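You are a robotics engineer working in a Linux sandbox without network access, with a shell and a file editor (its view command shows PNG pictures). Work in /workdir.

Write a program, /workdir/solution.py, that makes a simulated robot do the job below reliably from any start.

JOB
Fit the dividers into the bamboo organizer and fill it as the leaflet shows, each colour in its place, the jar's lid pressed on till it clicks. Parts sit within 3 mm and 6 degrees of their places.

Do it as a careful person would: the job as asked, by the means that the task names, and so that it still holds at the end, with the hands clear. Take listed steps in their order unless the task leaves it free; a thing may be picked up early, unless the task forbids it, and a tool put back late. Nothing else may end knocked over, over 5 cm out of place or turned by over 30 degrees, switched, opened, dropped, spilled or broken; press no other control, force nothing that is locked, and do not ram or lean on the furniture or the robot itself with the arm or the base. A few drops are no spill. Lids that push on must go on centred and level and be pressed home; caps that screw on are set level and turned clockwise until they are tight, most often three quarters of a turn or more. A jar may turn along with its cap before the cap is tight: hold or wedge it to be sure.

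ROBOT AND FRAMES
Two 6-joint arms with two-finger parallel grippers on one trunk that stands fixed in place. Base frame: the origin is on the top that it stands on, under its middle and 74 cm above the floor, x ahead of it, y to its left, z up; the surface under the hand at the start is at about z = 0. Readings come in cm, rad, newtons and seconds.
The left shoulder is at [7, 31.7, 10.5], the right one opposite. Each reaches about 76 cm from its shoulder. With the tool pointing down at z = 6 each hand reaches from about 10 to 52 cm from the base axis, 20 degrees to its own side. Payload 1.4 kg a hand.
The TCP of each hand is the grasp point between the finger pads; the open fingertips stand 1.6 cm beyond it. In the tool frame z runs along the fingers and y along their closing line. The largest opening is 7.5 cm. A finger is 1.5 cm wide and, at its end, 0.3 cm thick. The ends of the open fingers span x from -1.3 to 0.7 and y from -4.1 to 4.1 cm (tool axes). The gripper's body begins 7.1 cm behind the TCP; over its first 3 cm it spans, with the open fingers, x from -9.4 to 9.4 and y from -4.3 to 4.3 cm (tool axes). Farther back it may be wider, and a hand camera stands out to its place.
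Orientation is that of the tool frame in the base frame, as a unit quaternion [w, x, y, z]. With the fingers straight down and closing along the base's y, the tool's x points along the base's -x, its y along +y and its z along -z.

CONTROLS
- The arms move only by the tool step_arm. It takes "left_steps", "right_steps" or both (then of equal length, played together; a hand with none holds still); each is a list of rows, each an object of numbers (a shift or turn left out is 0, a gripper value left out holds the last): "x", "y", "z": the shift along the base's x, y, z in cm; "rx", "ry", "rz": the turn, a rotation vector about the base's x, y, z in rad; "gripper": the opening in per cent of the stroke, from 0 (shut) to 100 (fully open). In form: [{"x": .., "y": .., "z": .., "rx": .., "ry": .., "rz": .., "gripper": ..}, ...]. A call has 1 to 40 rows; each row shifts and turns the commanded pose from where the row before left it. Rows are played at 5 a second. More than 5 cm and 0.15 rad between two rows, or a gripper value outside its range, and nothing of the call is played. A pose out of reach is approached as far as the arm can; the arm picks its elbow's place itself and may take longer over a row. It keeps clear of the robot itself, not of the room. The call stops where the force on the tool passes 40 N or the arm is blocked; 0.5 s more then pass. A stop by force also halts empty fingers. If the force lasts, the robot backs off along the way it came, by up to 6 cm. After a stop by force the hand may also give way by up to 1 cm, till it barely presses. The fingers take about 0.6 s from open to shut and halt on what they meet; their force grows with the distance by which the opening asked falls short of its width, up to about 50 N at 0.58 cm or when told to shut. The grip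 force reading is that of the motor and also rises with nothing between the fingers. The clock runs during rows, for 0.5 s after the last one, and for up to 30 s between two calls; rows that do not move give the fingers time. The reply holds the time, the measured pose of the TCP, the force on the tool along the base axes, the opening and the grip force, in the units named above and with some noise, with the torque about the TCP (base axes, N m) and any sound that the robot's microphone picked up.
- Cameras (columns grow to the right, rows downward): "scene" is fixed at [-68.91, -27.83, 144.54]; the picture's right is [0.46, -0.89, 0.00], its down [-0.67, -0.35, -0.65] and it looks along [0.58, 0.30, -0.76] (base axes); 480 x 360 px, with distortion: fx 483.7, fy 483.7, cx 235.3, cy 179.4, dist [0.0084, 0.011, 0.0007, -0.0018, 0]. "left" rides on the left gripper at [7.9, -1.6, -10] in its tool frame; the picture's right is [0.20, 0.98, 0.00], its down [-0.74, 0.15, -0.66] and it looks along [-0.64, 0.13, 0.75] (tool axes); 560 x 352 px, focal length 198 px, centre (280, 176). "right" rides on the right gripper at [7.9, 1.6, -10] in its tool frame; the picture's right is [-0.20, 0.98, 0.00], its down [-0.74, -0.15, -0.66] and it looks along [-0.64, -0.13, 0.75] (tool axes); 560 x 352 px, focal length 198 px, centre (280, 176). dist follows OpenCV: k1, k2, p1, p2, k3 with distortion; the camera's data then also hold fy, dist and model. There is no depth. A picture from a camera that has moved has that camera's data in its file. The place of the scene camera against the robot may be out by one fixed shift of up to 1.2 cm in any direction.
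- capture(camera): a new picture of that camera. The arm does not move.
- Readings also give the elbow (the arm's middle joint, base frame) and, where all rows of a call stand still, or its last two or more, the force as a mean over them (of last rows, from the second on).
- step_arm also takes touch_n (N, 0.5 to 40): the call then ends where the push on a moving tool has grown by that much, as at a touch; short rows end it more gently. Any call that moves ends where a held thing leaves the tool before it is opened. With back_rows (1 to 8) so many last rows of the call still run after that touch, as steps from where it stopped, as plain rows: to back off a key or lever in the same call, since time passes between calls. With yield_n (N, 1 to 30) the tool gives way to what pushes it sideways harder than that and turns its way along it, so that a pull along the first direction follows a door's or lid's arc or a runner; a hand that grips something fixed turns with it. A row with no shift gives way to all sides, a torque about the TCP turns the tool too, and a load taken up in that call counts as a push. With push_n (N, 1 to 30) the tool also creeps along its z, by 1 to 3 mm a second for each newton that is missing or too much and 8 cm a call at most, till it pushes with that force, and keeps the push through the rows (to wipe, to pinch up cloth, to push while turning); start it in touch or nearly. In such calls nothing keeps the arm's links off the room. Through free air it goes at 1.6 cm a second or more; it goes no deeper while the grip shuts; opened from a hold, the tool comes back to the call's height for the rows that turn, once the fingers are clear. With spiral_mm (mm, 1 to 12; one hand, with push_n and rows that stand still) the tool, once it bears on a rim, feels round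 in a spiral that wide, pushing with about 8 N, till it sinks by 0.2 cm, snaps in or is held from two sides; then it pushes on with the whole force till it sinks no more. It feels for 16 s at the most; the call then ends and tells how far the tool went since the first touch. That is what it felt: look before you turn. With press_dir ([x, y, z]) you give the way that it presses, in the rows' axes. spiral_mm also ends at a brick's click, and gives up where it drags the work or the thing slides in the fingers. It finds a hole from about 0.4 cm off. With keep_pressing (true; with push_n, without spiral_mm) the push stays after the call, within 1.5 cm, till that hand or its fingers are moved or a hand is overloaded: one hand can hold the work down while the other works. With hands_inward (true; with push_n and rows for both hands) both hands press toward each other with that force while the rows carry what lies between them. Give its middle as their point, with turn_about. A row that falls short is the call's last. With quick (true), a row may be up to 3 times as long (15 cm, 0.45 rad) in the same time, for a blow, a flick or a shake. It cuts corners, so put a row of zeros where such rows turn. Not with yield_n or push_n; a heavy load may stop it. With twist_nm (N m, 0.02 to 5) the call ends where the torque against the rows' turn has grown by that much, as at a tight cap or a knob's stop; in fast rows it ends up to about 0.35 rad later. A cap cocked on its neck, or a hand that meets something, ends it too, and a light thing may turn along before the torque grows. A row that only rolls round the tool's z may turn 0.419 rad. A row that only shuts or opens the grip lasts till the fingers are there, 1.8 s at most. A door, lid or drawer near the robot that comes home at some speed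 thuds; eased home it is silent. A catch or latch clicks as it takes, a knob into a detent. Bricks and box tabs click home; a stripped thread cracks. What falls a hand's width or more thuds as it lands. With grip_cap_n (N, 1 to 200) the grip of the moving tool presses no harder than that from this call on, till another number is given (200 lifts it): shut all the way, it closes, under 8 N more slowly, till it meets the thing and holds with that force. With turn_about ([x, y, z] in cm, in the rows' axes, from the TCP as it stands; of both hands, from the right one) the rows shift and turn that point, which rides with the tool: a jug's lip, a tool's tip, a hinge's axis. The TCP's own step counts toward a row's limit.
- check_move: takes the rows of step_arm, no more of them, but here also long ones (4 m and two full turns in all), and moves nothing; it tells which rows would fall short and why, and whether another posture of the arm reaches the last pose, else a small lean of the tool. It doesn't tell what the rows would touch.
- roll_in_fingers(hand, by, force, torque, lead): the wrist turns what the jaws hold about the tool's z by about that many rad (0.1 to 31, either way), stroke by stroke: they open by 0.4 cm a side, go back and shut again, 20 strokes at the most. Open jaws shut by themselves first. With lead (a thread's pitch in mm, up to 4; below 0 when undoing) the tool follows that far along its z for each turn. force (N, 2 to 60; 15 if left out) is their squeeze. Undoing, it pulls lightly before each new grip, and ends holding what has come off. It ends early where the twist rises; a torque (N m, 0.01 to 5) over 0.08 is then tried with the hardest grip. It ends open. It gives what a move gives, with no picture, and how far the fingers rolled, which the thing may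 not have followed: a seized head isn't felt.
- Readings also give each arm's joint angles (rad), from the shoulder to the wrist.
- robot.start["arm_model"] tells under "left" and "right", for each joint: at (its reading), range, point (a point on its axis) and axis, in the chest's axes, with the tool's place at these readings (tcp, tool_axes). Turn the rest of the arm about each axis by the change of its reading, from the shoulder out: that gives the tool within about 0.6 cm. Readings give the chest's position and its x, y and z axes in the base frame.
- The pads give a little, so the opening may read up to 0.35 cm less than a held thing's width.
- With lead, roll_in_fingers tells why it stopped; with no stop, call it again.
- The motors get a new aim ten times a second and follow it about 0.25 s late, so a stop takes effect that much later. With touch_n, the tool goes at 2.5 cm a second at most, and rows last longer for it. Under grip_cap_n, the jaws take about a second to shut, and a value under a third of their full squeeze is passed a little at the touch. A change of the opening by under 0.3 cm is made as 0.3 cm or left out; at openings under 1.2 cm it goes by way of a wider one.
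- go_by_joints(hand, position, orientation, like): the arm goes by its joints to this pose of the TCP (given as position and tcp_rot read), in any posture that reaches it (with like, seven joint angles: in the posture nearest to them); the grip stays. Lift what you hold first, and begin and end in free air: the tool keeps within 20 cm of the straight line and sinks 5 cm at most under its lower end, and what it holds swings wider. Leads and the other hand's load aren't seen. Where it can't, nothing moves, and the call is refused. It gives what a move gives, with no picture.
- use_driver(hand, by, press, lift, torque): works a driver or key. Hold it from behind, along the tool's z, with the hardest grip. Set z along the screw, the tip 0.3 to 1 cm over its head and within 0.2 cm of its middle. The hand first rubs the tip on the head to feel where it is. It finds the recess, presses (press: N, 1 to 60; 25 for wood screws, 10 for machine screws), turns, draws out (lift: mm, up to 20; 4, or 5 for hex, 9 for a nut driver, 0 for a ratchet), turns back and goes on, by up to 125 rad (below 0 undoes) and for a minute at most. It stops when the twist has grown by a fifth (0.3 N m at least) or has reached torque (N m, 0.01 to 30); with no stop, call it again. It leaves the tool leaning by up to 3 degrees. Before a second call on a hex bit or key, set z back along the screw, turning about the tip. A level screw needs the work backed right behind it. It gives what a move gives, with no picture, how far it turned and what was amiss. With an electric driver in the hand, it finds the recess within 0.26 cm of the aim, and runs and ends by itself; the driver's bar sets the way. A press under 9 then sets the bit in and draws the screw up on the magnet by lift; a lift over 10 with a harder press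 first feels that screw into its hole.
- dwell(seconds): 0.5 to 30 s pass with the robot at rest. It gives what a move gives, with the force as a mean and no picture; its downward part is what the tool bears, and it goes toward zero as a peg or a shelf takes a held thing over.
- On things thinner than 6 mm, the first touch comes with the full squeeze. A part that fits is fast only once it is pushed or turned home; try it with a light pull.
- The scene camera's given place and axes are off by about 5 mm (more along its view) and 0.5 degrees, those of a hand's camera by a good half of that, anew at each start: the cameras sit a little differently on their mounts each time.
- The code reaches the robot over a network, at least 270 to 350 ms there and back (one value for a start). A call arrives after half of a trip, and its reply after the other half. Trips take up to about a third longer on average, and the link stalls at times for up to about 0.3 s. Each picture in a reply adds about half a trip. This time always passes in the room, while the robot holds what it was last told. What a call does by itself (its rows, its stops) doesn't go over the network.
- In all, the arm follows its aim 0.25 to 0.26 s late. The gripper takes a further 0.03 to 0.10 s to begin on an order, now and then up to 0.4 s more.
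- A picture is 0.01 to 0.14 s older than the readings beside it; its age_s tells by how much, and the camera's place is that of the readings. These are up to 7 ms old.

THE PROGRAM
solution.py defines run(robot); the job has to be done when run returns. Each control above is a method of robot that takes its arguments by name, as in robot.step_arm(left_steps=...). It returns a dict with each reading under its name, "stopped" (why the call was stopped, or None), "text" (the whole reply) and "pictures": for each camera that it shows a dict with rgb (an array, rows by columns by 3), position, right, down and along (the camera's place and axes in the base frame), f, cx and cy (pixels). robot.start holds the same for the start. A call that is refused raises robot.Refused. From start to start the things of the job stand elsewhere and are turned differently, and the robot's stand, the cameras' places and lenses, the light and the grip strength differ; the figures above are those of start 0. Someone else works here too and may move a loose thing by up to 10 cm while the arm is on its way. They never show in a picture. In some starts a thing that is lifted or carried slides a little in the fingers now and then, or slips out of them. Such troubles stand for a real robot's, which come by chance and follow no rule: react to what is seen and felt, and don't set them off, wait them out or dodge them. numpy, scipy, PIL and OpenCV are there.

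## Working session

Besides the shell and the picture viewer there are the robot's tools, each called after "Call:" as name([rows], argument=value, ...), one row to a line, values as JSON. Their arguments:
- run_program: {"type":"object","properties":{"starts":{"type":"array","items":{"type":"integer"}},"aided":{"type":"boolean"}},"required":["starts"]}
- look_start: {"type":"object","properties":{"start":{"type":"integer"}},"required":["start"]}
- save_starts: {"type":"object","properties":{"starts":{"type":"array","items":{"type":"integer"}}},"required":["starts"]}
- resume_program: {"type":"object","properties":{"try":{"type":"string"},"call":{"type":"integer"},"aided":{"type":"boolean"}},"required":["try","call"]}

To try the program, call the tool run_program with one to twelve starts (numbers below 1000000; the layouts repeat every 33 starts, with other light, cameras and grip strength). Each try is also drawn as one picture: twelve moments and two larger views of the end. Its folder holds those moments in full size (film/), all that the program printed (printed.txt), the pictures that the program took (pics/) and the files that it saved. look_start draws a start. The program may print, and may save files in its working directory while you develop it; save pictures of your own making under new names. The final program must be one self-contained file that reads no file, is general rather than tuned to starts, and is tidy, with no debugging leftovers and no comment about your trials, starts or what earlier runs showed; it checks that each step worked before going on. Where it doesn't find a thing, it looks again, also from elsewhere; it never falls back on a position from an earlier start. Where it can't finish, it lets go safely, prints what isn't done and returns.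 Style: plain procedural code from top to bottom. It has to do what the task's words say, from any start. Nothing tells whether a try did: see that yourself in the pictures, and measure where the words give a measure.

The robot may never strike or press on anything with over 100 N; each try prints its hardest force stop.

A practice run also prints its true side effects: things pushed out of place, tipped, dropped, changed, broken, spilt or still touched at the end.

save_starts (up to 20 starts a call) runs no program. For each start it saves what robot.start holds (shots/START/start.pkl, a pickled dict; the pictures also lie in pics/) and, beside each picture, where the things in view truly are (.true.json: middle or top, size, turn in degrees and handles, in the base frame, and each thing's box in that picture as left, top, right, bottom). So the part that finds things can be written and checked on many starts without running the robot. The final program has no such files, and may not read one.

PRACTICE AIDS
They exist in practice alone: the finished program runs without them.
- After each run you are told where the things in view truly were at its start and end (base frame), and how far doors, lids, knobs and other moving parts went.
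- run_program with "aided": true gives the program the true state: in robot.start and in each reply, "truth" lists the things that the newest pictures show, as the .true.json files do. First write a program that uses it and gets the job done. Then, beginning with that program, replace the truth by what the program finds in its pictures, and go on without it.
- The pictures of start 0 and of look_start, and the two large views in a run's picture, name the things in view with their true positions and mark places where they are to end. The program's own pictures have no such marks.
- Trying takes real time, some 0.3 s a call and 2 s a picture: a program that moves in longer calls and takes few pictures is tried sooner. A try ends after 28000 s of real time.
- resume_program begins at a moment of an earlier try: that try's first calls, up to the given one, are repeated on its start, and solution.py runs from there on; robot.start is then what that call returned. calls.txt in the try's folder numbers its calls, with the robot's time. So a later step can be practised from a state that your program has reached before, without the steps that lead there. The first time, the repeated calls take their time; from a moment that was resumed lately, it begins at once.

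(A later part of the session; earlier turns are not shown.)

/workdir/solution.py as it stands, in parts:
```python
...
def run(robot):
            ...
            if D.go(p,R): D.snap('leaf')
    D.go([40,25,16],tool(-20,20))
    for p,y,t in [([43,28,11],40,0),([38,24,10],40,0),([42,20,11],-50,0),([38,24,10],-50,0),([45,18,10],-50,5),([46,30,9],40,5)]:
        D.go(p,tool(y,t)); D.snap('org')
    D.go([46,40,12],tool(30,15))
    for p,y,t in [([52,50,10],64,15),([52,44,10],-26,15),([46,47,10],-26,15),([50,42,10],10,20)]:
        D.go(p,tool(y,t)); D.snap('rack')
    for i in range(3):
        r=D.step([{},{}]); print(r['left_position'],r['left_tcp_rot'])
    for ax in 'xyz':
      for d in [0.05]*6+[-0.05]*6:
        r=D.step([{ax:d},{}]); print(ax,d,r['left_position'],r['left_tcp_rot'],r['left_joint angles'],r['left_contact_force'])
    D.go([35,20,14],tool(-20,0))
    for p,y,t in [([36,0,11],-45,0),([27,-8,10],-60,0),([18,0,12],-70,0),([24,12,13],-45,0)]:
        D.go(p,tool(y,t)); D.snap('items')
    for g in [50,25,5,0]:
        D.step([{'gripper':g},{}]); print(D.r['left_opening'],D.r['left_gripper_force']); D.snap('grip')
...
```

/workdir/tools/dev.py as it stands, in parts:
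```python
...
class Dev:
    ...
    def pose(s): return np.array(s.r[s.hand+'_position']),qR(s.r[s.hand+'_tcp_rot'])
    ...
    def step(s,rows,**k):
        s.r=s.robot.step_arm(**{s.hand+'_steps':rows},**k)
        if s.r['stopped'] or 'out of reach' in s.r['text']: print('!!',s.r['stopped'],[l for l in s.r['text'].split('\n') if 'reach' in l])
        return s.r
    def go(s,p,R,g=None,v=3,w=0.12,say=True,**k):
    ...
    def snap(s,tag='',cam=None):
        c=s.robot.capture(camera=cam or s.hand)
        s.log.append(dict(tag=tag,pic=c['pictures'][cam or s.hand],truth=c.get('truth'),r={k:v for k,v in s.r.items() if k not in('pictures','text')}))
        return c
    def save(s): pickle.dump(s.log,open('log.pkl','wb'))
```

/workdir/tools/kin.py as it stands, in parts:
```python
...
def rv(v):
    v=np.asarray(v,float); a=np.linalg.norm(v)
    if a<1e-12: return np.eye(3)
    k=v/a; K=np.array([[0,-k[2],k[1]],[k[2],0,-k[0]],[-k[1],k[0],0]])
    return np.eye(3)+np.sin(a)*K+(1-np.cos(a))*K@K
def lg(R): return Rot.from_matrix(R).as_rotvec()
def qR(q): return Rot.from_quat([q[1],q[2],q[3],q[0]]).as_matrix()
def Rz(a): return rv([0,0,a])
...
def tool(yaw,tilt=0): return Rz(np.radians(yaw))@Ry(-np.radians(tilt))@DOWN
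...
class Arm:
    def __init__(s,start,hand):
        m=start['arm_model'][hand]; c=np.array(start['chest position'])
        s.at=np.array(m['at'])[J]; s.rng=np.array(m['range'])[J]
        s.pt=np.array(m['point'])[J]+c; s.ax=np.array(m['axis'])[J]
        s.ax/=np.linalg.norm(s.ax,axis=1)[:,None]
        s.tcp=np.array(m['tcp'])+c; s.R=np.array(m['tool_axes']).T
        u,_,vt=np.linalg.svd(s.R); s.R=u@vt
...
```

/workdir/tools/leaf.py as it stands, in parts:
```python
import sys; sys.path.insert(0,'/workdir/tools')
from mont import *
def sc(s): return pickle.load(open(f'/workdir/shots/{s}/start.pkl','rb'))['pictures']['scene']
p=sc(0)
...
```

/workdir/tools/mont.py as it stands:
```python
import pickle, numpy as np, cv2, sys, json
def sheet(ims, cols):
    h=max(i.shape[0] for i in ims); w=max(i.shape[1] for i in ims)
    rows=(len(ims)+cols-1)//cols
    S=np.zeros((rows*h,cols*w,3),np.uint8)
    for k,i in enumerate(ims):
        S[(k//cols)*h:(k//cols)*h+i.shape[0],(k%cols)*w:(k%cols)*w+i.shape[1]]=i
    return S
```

View /workdir/v/a.png

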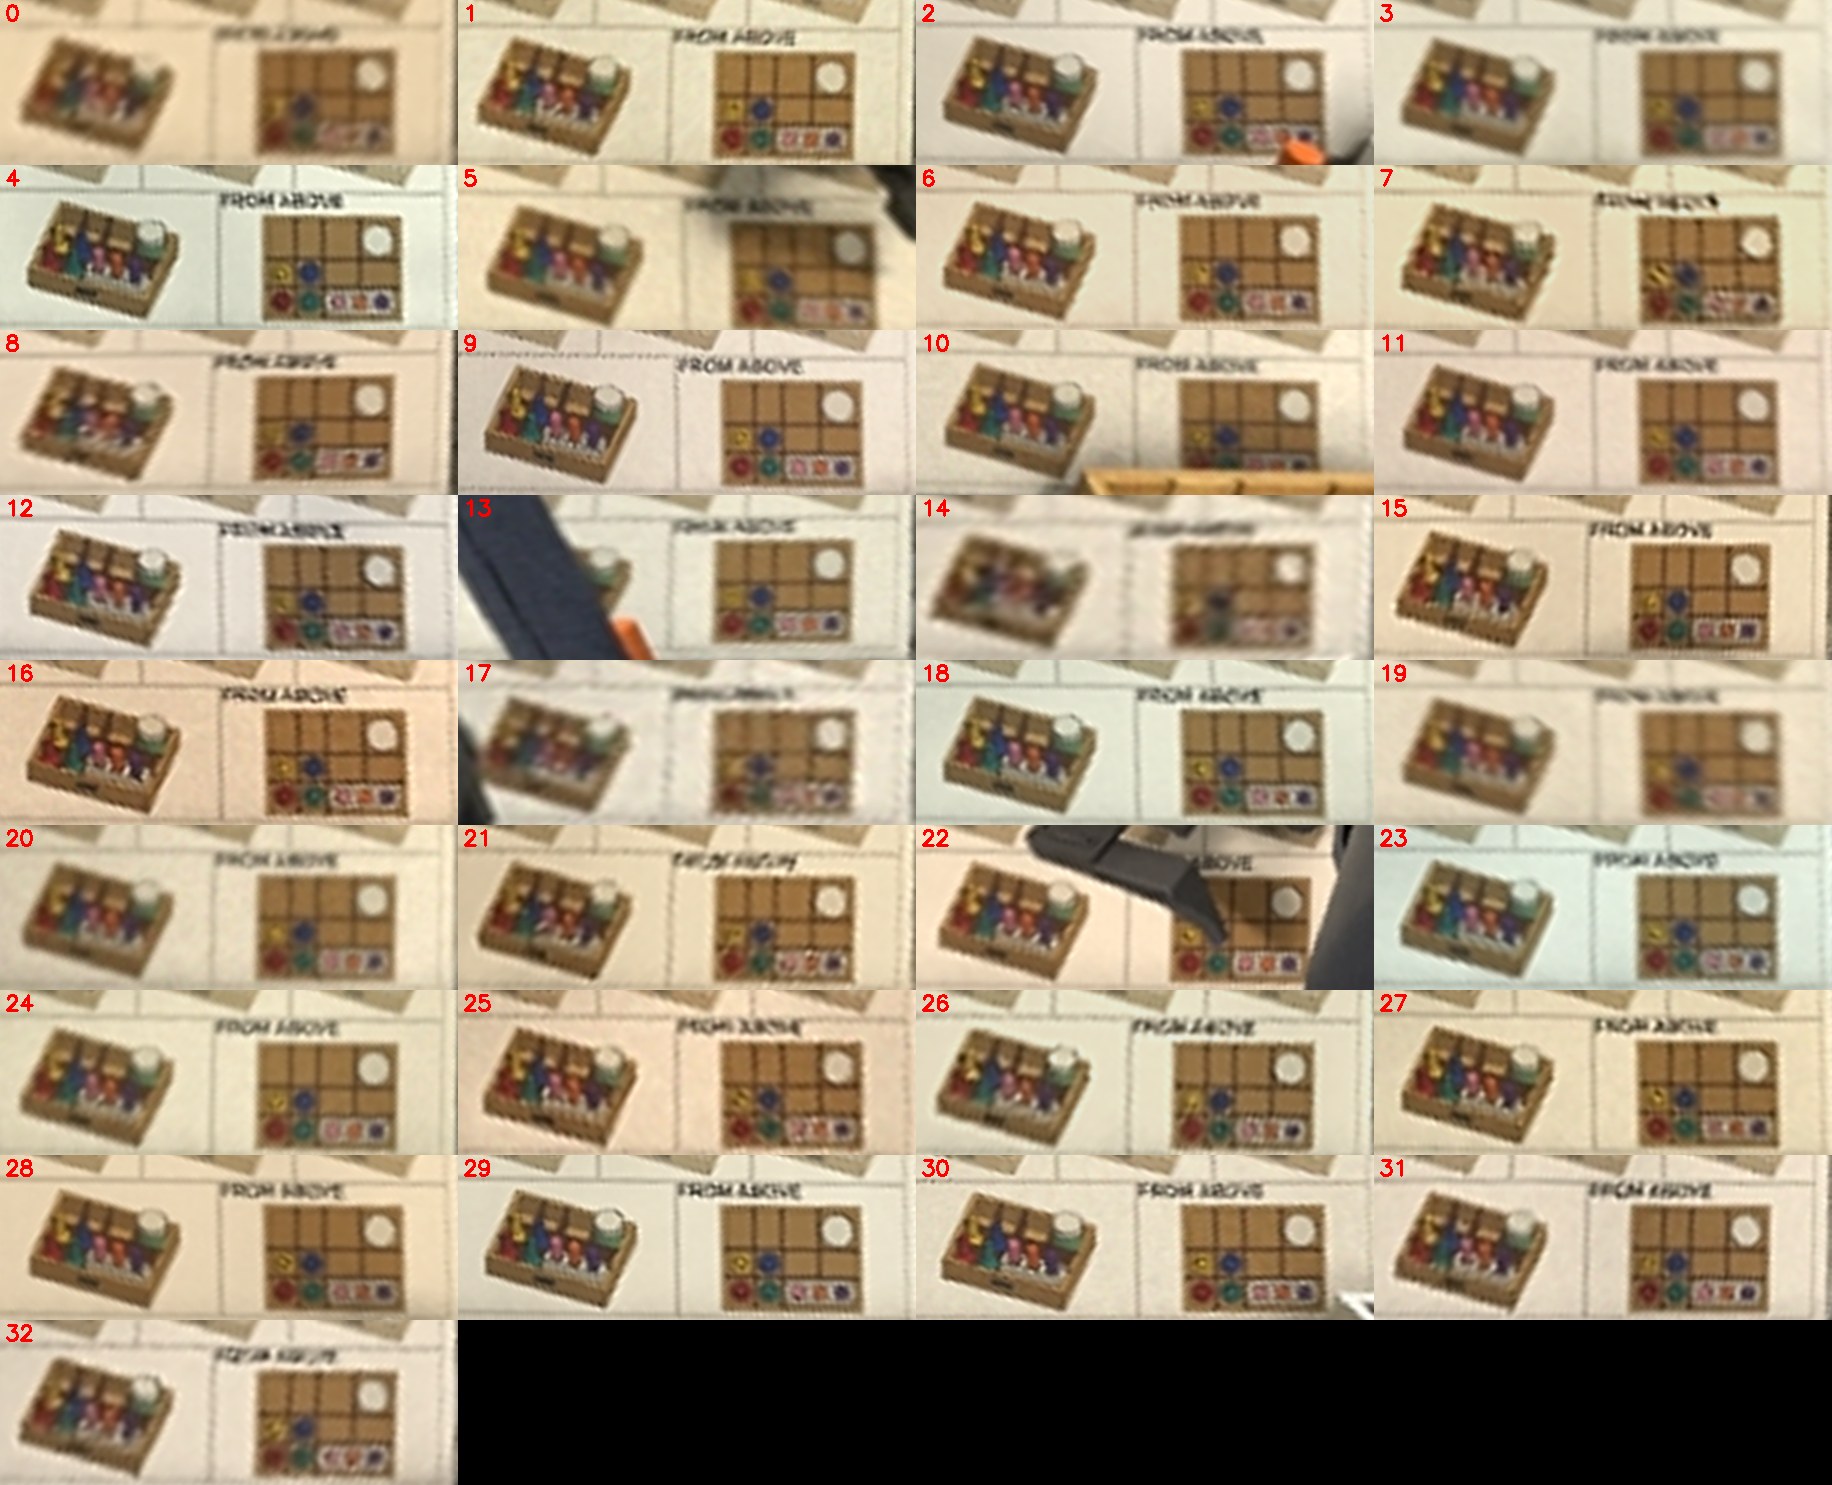

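```bash
cd /workdir
python3 -c "
import sys; sys.path.insert(0,'tools')
from mont import *
L=pickle.load(open('runs/005_start0/log.pkl','rb'))
im=L[12]['pic']['rgb'][::-1,::-1,::-1][130:,70:500]
cv2.imwrite('v/a.png',cv2.resize(im,None,fx=4,fy=4,interpolation=cv2.INTER_CUBIC))
im=L[16]['pic']['rgb'][::-1,::-1,::-1][180:,70:440]
cv2.imwrite('v/b.png',cv2.resize(im,None,fx=4,fy=4,interpolation=cv2.INTER_CUBIC))
"
```

```text
(no output)
```

View /workdir/v/a.png

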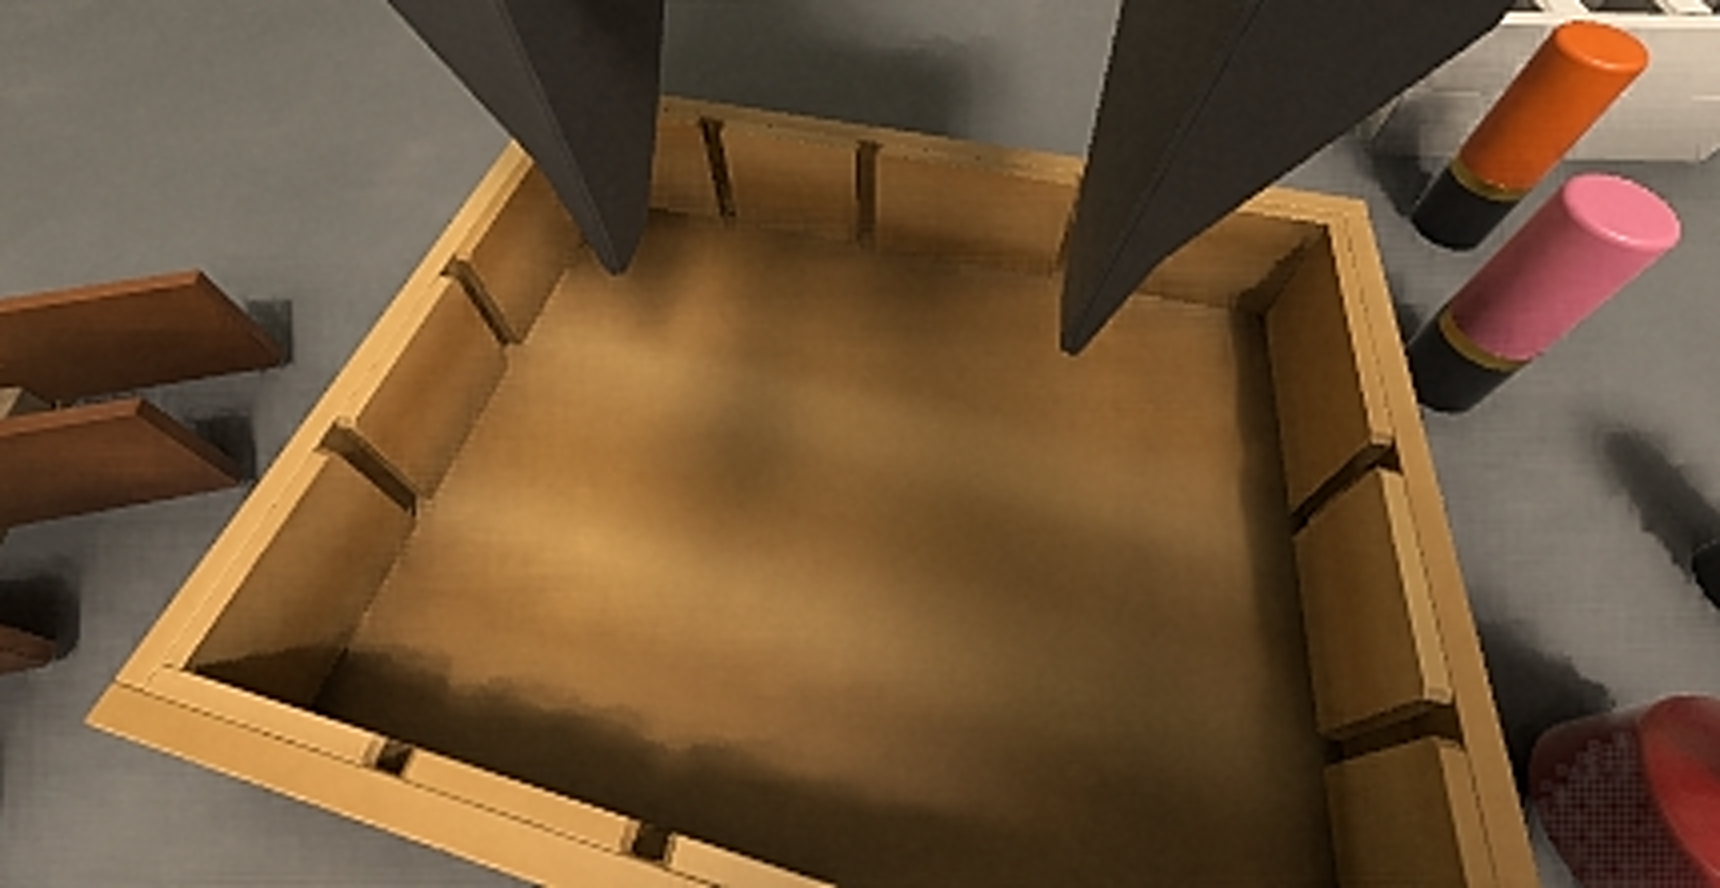

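View /workdir/v/b.png

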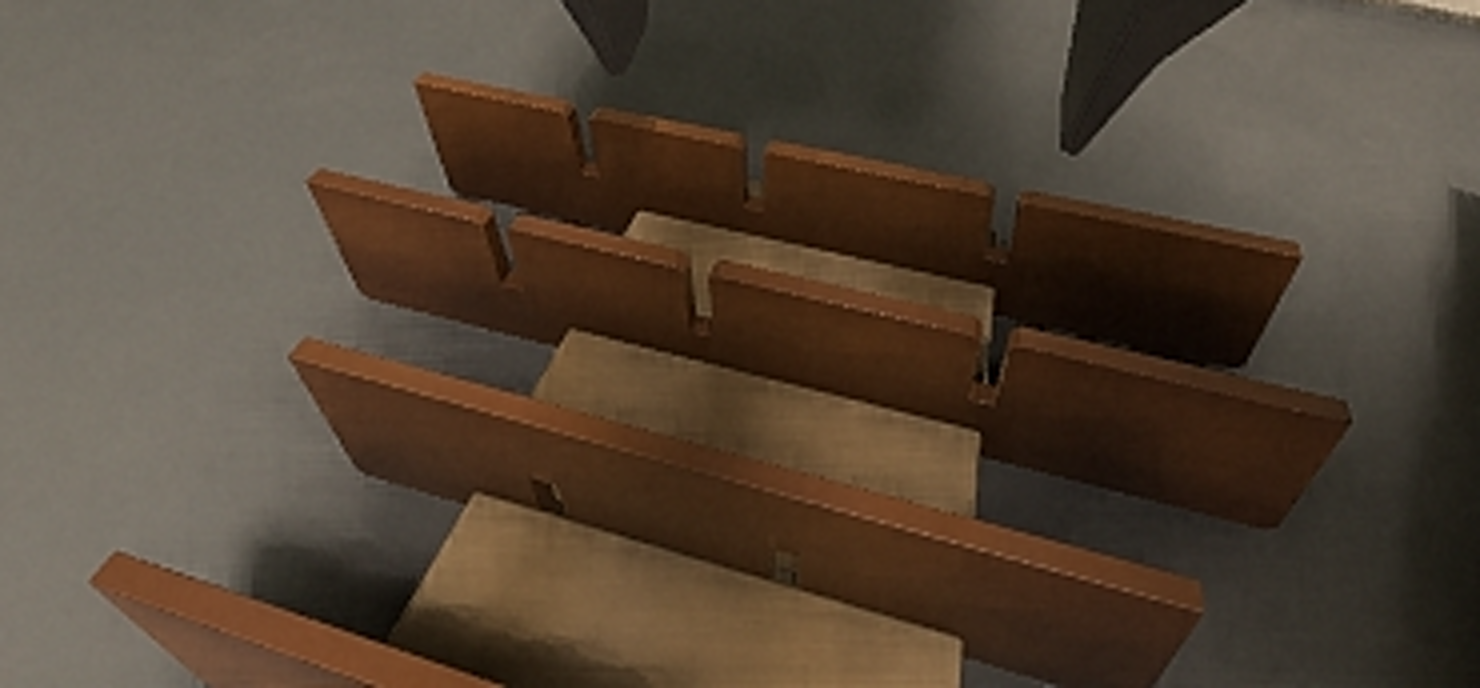

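```bash
cd /workdir; cat > tools/geo0.py <<'E'
import sys; sys.path.insert(0,'/workdir/tools')
from mont import *
from kin import *
from scipy.ndimage import map_coordinates
from scipy.optimize import least_squares
def camof(p):
    R=np.array([p['right'],p['down'],p['along']]).T; u,_,vt=np.linalg.svd(R)
    return u@vt,np.array(p['position'],float)
def proj(p,R,c,X,off=-0.5):
    d=(X-c)@R
    return np.stack([p['cx']+off+p['f']*d[...,0]/d[...,2],p['cy']+off+p['f']*d[...,1]/d[...,2]],-1),d[...,2]
def segs_org():
    S=[]
    for (a,b,z) in [(11,8.2,4.6),(11,8.2,0),(10,7.2,4.6)]:
        C=np.array([[a,b,z],[-a,b,z],[-a,-b,z],[a,-b,z]],float)
        for i in range(4): S.append((C[i],C[(i+1)%4],z,a))
    for sx in(1,-1):
        for sy in (1,-1): S.append((np.array([11*sx,8.2*sy,0]),np.array([11*sx,8.2*sy,4.6]),-1,11))
    return S
def fit(p,R,c,off=-0.5):
    im=p['rgb'].astype(float); ch=(im[...,0]-im[...,2])/(im.sum(2)+20)
    wood=((ch>0.17)&(im[...,1]>0.55*im[...,0])).astype(float); dark=(im.max(2)<85)&(ch<0.12)
    for rad in [30,30,20,12,6,3,2,2]:
        P=[];T=[];K=[]
        for A,B,z,a in segs_org():
            n=int(np.linalg.norm(B-A)/0.3); X=A+(B-A)*((np.arange(n)+.5)/n)[:,None]; t=(B-A)/np.linalg.norm(B-A)
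            if z>=0:
                out=np.cross(t,[0,0,1]); facing=(c-A)@out>0
                if a==11: kind='sil' if (facing and z==0) or (not facing and z>0) else ('cr' if z>0 else None)
                else: kind='cr'
            else:
                f1=(c[0]-A[0])*A[0]>0; f2=(c[1]-A[1])*A[1]>0; kind='sil' if f1!=f2 else None
            if kind is None or (kind=='cr' and rad>6): continue
            P+=list(X);T+=[t]*n;K+=[kind=='sil']*n
        P=np.array(P);T=np.array(T);K=np.array(K)
        uv,z=proj(p,R,c,P,off); t=proj(p,R,c,P+0.01*T,off)[0]-uv; t/=np.linalg.norm(t,axis=1)[:,None]; N=np.c_[t[:,1],-t[:,0]]
        ok=(z>2)&(uv[:,0]>3)&(uv[:,0]<556)&(uv[:,1]>3)&(uv[:,1]<348)
        P,uv,N,K=P[ok],uv[ok],N[ok],K[ok]
        s=np.arange(-rad-1,rad+1.01,0.25); Q=uv[:,None]+N[:,None]*s[:,None]
        smp=lambda I:map_coordinates(I,[Q[...,1],Q[...,0]],order=1,mode='nearest')
        if rad>3:
            w=smp(cv2.GaussianBlur(wood,(0,0),1)); g=np.abs(np.gradient(w,axis=1))*(smp(cv2.dilate(dark.astype(np.uint8),np.ones((3,3))).astype(float))<0.1)*np.exp(-(s/rad)**2/2); thr=0.04
        else:
            b=cv2.GaussianBlur(im,(0,0),0.7); g=np.sqrt(sum(np.gradient(smp(b[...,k]),axis=1)**2 for k in range(3))); thr=2
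            g=cv2.GaussianBlur(g,(9,1),1.5)
        i=g.argmax(1); ok=(g.max(1)>thr)&(i>1)&(i<len(s)-2)
        M=(uv+N*s[i][:,None])[ok]; P=P[ok];N=N[ok]
        f=lambda x:np.r_[((proj(p,rv(x[:3])@R,c+x[3:],P,off)[0]-M)*N).sum(1),x[:3]*20*(rad>6),x[3:]*2*(rad>6)]
        r=least_squares(f,np.zeros(6),loss='cauchy',f_scale=max(0.3,rad/6)); R=rv(r.x[:3])@R; c=c+r.x[3:]
    return R,c,np.median(np.abs(r.fun)),M
if __name__=='__main__':
    L=pickle.load(open('/workdir/runs/005_start0/log.pkl','rb'))
    Ro=Rz(np.radians(-140)); po=np.array([37.6,23.8,0]); out=[]; tops=[]
    for i in [9,10,11,12,13,14,19]:
        p=L[i]['pic']; R0,c0=camof(p); R,c,e,M=fit(p,Ro.T@R0,Ro.T@(c0-po))
        Rw,cw=Ro@R,Ro@c+po
        Rt=qR(L[i]['r']['left_tcp_rot']); pt=np.array(L[i]['r']['left_position'])
        tcp=cw+Rw@R0.T@(pt-c0)
        print(i,pt,'rot err',np.degrees(lg(Rw@R0.T)).round(2),'tool',np.degrees(Rt.T@lg(Rw@R0.T)).round(2),'cam err',(cw-c0).round(2),'tcp err',(tcp-pt).round(2),round(e,2))
        xs=np.arange(-11.5,11.5,0.02); ys=np.arange(8.7,-8.7,-0.02); X=np.stack(np.broadcast_arrays(xs[None],ys[:,None],4.6),-1)
        uv,z=proj(p,R,c,X); uv[z<1]=-5; top=cv2.remap(p['rgb'][...,::-1],uv[...,0].astype('f4'),uv[...,1].astype('f4'),cv2.INTER_CUBIC)
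        for x in range(-11,12): cv2.line(top,(int((x+11.5)*50),0),(int((x+11.5)*50),12),(0,255,0),1); cv2.putText(top,str(x),(int((x+11.5)*50)+2,12),0,0.4,(0,255,0))
        for y in range(-8,9): cv2.line(top,(0,int((8.7-y)*50)),(12,int((8.7-y)*50)),(0,255,0),1); cv2.putText(top,str(y),(2,int((8.7-y)*50)-2),0,0.4,(0,255,0))
        cv2.imwrite(f'/workdir/v/top{i}.png',top)
E
python3 tools/geo0.py
```

```text
9 [43.1  28.04 11.1 ] rot err [ 1.19 -2.14  2.12] tool [ 0.43 -2.4  -2.13] cam err [ 0.05 -0.22 -0.34] tcp err [ 0.18  0.17 -0.01] 0.22
10 [38.08 23.89 10.13] rot err [  5.32 -15.35  -4.87] tool [  5.73 -15.21   4.84] cam err [-8.32 -4.14 -1.81] tcp err [-5.38 -3.85  0.48] 0.26
11 [41.91 19.97 10.91] rot err [ 0.33 -2.5   2.45] tool [-2.12 -1.38 -2.44] cam err [-0.56 -0.87 -0.24] tcp err [ 0.07 -0.53  0.02] 0.03
12 [38.17 23.98  9.84] rot err [ 0.31 -2.41  2.28] tool [-2.03 -1.32 -2.29] cam err [-0.53 -0.76 -0.22] tcp err [ 0.08 -0.46  0.03] 0.02
13 [44.82 18.2  10.24] rot err [ 0.03 -2.2   2.35] tool [-1.92 -1.36 -2.2 ] cam err [-0.5  -0.72 -0.18] tcp err [ 0.07 -0.42  0.09] 0.02
14 [45.98 29.68  9.04] rot err [ 0.9  -2.12  2.26] tool [ 0.47 -2.22 -2.29] cam err [ 0.11 -0.12 -0.23] tcp err [0.17 0.25 0.09] 0.03
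19 [34.82 20.09 13.82] rot err [ 0.25 -2.56  2.21] tool [-1.14 -2.3  -2.21] cam err [-0.3  -0.79 -0.34] tcp err [ 0.17 -0.43  0.02] 0.0
```

View /workdir/v/top12.png

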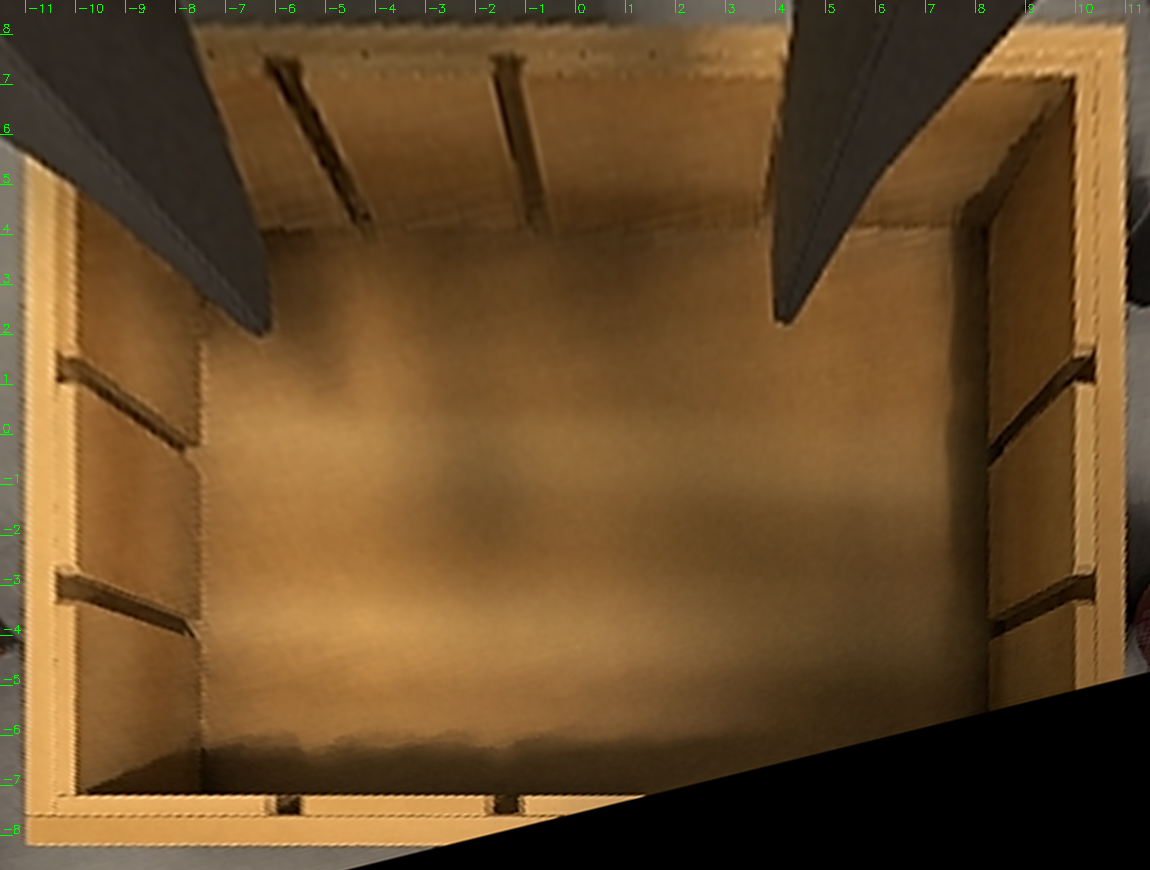

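```bash
cd /workdir
python3 - <<'E'
import sys; sys.path.insert(0,'/workdir/tools')
from mont import *
out=[]
for s in [0,1,13,24,26,29,2,8,14,19,22,4]:
    p=pickle.load(open(f'/workdir/shots/{s}/start.pkl','rb'))['pictures']['scene']
    xs=np.arange(105,-25,-0.3); ys=np.arange(85,-55,-0.3)
    X=np.stack(np.broadcast_arrays(xs[:,None],ys[None],0.),-1); d=X-p['position']; z=d@p['along']
    u=p['cx']+p['f']*(d@p['right'])/z; v=p['cy']+p['f']*(d@p['down'])/z; u[z<1]=-9
    im=cv2.remap(p['rgb'][...,::-1],u.astype('f4'),v.astype('f4'),cv2.INTER_LINEAR)
    c=(int((85-30)/0.3),int((105-6)/0.3))
    for r in (40,50,60,70): cv2.circle(im,c,int(r/0.3),(0,255,0),1)
    cv2.putText(im,str(s),(5,20),0,0.7,(0,255,255),2); out.append(im)
cv2.imwrite('/workdir/v/a.png',sheet(out,4))
E
```

```text
(no output)
```

View /workdir/v/a.png

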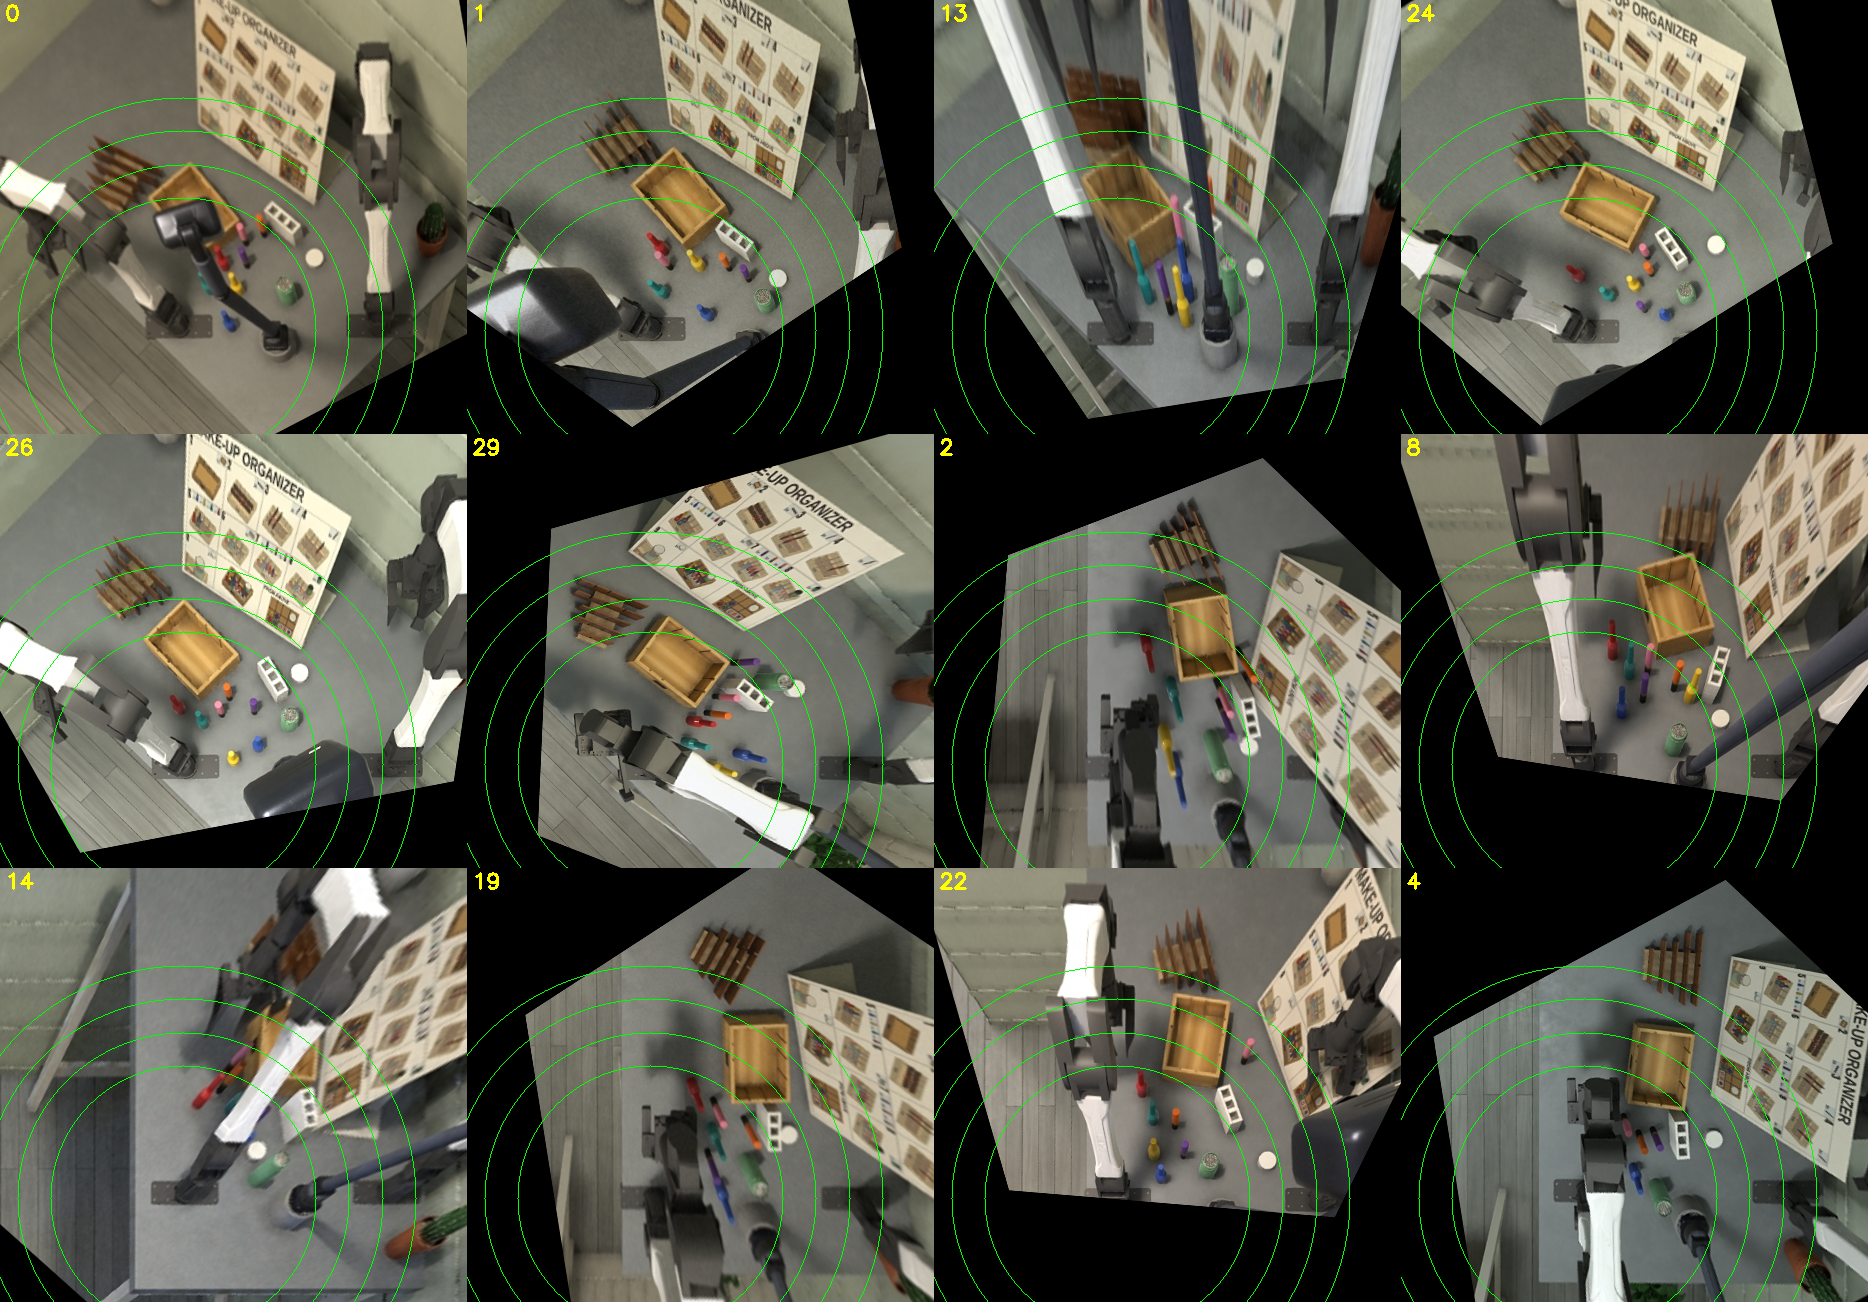

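```bash
cd /workdir; cat > solution.py <<'E'
import sys; sys.path.insert(0,'/workdir/tools')
from dev import *
def run(robot):
    D=Dev(robot); E=Dev(robot,'right')
    D.go([32,46,12],tool(32,30))
    D.go([32,46,9],tool(32,60))
    for i in range(8):
        r=D.step([{'z':-0.5},{'z':-0.5},{},{}]); print(r['left_position'],r['left_contact_force'],r['left_torque'],D.pose()[1][:,2].round(3))
        if r['left_contact_force'][2]>9: break
    D.snap('camtouch')
    D.go([32,46,12],tool(32,60))
    D.go([32,40,14],tool(20,0))
    D.go([24,10,16],tool(-20,0))
    E.go([28,-22,15],tool(45,15))
    E.go([22,-14,20],tool(90,80)); E.snap('hand')
    D.go([24,10,16],tool(-20,0),g=0); E.snap('hand')
    D.go([24,10,16],tool(-100,0),g=100); E.snap('hand')
    D.go([24,10,16],tool(-100,0),g=0); E.snap('hand')
    E.go([22,-14,15],tool(90,80)); E.snap('hand')
    D.go([24,10,16],tool(-20,0),g=100); E.snap('hand')
    E.go([28,-24,15],tool(45,15))
    E.go([30,-30,13],tool(0,0))
    for p,y,t in [([37,-4,10],-45,15),([34,-2,9],-45,10),([30,-4,8],-70,15),([27,-10,5],-65,15),([28,-8,11],-65,15),([18,-5,11],-50,0),([16,0,11],-70,0),([14,14,12],-40,0),([19,9,12],-50,0),([28,6,11],-45,0)]:
        D.go(p,tool(y,t)); D.snap('items')
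    D.log+=E.log
    D.save()
E
```

```text
(no output)
```

Call:
run_program(starts=[0], aided=true)

```text
start 0: the program ran to its end; ended at 70 s after 47 calls; force stops 0; side effects: none; picture: runs/006_start0/film.png
truly, at the start (base frame, cm): bamboo organizer middle [37.6, 23.8, 2.3], turned -140.0 degrees; long divider middle [54.5, 43.6, 2.5], turned -116.0 degrees; long divider middle [51.4, 45.1, 2.5], turned -116.0 degrees; cross divider middle [48.4, 46.6, 2.5], turned -116.0 degrees; cross divider middle [45.3, 48.2, 2.5], turned -116.0 degrees; short divider middle [42.3, 49.7, 2.5], turned -116.0 degrees; red nail polish middle [23.8, 16.1, 4.0], turned -125.0 degrees; teal nail polish middle [16.8, 20.5, 4.0], turned -149.0 degrees; yellow nail polish middle [16.3, 12.1, 4.0], turned -99.0 degrees; blue nail polish middle [5.7, 14.2, 4.0], turned -109.0 degrees; lipstick stand middle [34.3, -2.1, 2.7], turned -130.0 degrees; pink lipstick middle [30.7, 9.7, 3.6], turned -105.0 degrees; orange lipstick middle [33.2, 4.3, 3.6], turned -163.0 degrees; purple lipstick middle [24.0, 9.4, 3.6], turned -108.0 degrees; cotton swab jar middle [14.4, -2.9, 3.5], turned -101.0 degrees; jar lid middle [25.6, -10.8, 0.7], turned -157.0 degrees
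truly, at the end (base frame, cm): bamboo organizer middle [37.6, 23.8, 2.3], turned -140.0 degrees; long divider middle [54.5, 43.6, 2.5], turned -116.0 degrees; long divider middle [51.4, 45.1, 2.5], turned -116.0 degrees; cross divider middle [48.4, 46.6, 2.5], turned -116.0 degrees; cross divider middle [45.3, 48.2, 2.5], turned -116.0 degrees; short divider middle [42.3, 49.7, 2.5], turned -116.0 degrees; red nail polish middle [23.8, 16.1, 4.0], turned -125.0 degrees; teal nail polish middle [16.8, 20.5, 4.0], turned -149.0 degrees; yellow nail polish middle [16.3, 12.1, 4.0], turned -99.0 degrees; blue nail polish middle [5.7, 14.2, 4.0], turned -109.0 degrees; lipstick stand middle [32.9, -6.2, 2.7], turned -137.0 degrees; pink lipstick middle [30.7, 9.7, 3.6], turned -105.0 degrees; orange lipstick middle [33.2, 4.3, 3.6], turned -163.0 degrees; purple lipstick middle [24.0, 9.4, 3.6], turned -108.0 degrees; cotton swab jar middle [14.4, -2.9, 3.5], turned -101.0 degrees; jar lid middle [25.6, -10.8, 0.7], turned -157.0 degrees
go [32. 46. 12.] err [-0.24 -0.22  0.02] [-0.47  0.23 -0.49] [0.8, 0.1, -0.4]
go [32. 46.  9.] err [ 0.26  0.27 -0.09] [ 0.21 -0.07  0.43] [0.3, -0.2, 0.3]
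[32.26, 46.25, 7.92] [0.8, -0.9, 0.6] [0.0, 0.04, 0.0] [ 0.732  0.466 -0.497]
[32.22, 46.17, 6.97] [0.5, -0.3, 1.1] [-0.04, -0.01, 0.01] [ 0.732  0.466 -0.497]
[32.32, 46.14, 5.9] [0.1, 0.0, 2.0] [-0.02, 0.02, 0.01] [ 0.732  0.466 -0.497]
[32.36, 46.16, 5.03] [-0.1, 0.4, 0.4] [-0.01, -0.01, 0.03] [ 0.733  0.463 -0.498]
[32.34, 46.33, 4.05] [-0.1, -0.1, 1.8] [-0.05, 0.02, -0.02] [ 0.731  0.467 -0.498]
[32.23, 46.25, 3.09] [-3.2, -0.9, 14.5] [-1.36, 1.77, -0.31] [ 0.729  0.468 -0.499]
go [32. 46. 12.] err [ 0.13  0.15 -0.13] [ 0.2  -0.7   0.05] [-0.2, -0.3, -1.2]
go [32. 40. 14.] err [ 0.03 -0.02  0.08] [-0.04  0.23 -0.08] [-1.1, 0.0, -0.2]
go [24. 10. 16.] err [-0.02 -0.07 -0.26] [-0.25 -0.07 -0.39] [-0.3, -0.5, -1.1]
go [ 28. -22.  15.] err [-0.18  0.09  0.06] [-0.04  0.2  -0.29] [-0.6, -0.7, 0.4]
go [ 22. -14.  20.] err [ 0.11 -0.16 -0.35] [-0.15 -0.38  0.21] [-0.6, 0.1, -0.6]
go [24. 10. 16.] err [-0.05 -0.08  0.05] [-0.09  0.13  0.08] [0.0, 0.6, -0.2]
go [24. 10. 16.] err [-0.01  0.03  0.1 ] [0.41 0.05 0.51] [0.3, -0.7, 0.9]
go [24. 10. 16.] err [-0.01  0.01 -0.01] [-0.03 -0.32  0.1 ] [1.1, -0.7, -0.2]
go [ 22. -14.  15.] err [ 0.05 -0.1   0.05] [ 0.03  0.1  -0.12] [-0.6, 0.2, -1.1]
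go [24. 10. 16.] err [-0.1  -0.1   0.09] [-0.06 -0.34 -0.73] [0.3, -0.8, 0.6]
go [ 28. -24.  15.] err [0.11 0.29 0.31] [ 0.74 -0.62  0.12] [-0.4, -0.7, -1.3]
go [ 30. -30.  13.] err [-0.09 -0.11 -0.08] [-0.11  0.23  0.23] [-0.3, -0.6, -0.1]
go [37. -4. 10.] err [0.08 0.3  0.02] [0.13 0.31 0.91] [-1.9, 1.9, -1.4]
go [34. -2.  9.] err [ 0.16 -0.21 -0.15] [-0.09 -0.17 -0.71] [1.1, 0.5, -0.9]
go [30. -4.  8.] err [-0.15  0.13  0.04] [0.35 0.2  0.37] [1.4, -0.5, 0.1]
go [ 27. -10.   5.] err [1.41 0.02 1.13] [-0.88 -4.7  -0.42] [-1.1, 1.2, 14.7]
go [28. -8. 11.] err [-1.38  0.   -1.21] [0.6  4.43 0.26] [0.2, -0.1, -0.8]
go [18. -5. 11.] err [-0.16 -0.31  0.21] [-0.62  0.03 -0.57] [0.5, -2.4, 0.7]
go [16.  0. 11.] err [0.01 0.23 0.06] [0.54 0.18 0.94] [0.5, -1.0, 0.3]
go [14. 14. 12.] err [ 0.29 -0.26  0.05] [-0.26 -0.39 -0.86] [0.1, 0.1, -0.1]
go [19.  9. 12.] err [-0.33  0.14 -0.11] [ 0.36 -0.04  0.82] [-0.3, 0.2, 0.2]
go [28.  6. 11.] err [ 0.18  0.07 -0.22] [-0.24 -0.27 -0.18] [-0.9, 1.0, 0.1]
```

```bash
cd /workdir; python3 -c "
import sys; sys.path.insert(0,'tools')
from mont import *
L=pickle.load(open('runs/006_start0/log.pkl','rb'))
print([l['tag'] for l in L])
ims=[l['pic']['rgb'][::-1,::-1,::-1].copy() for l in L if l['tag']=='hand']
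cv2.imwrite('v/a.png',(255*(sheet(ims,3)/255)**0.7).astype('u1'))
ims=[l['pic']['rgb'][::-1,::-1,::-1].copy() for l in L if l['tag']=='items']
cv2.imwrite('v/b.png',sheet([ims[i] for i in (0,1,3,4,5,6,7,8,9)],3))
"
```

```text
['camtouch', 'items', 'items', 'items', 'items', 'items', 'items', 'items', 'items', 'items', 'items', 'hand', 'hand', 'hand', 'hand', 'hand', 'hand']
```

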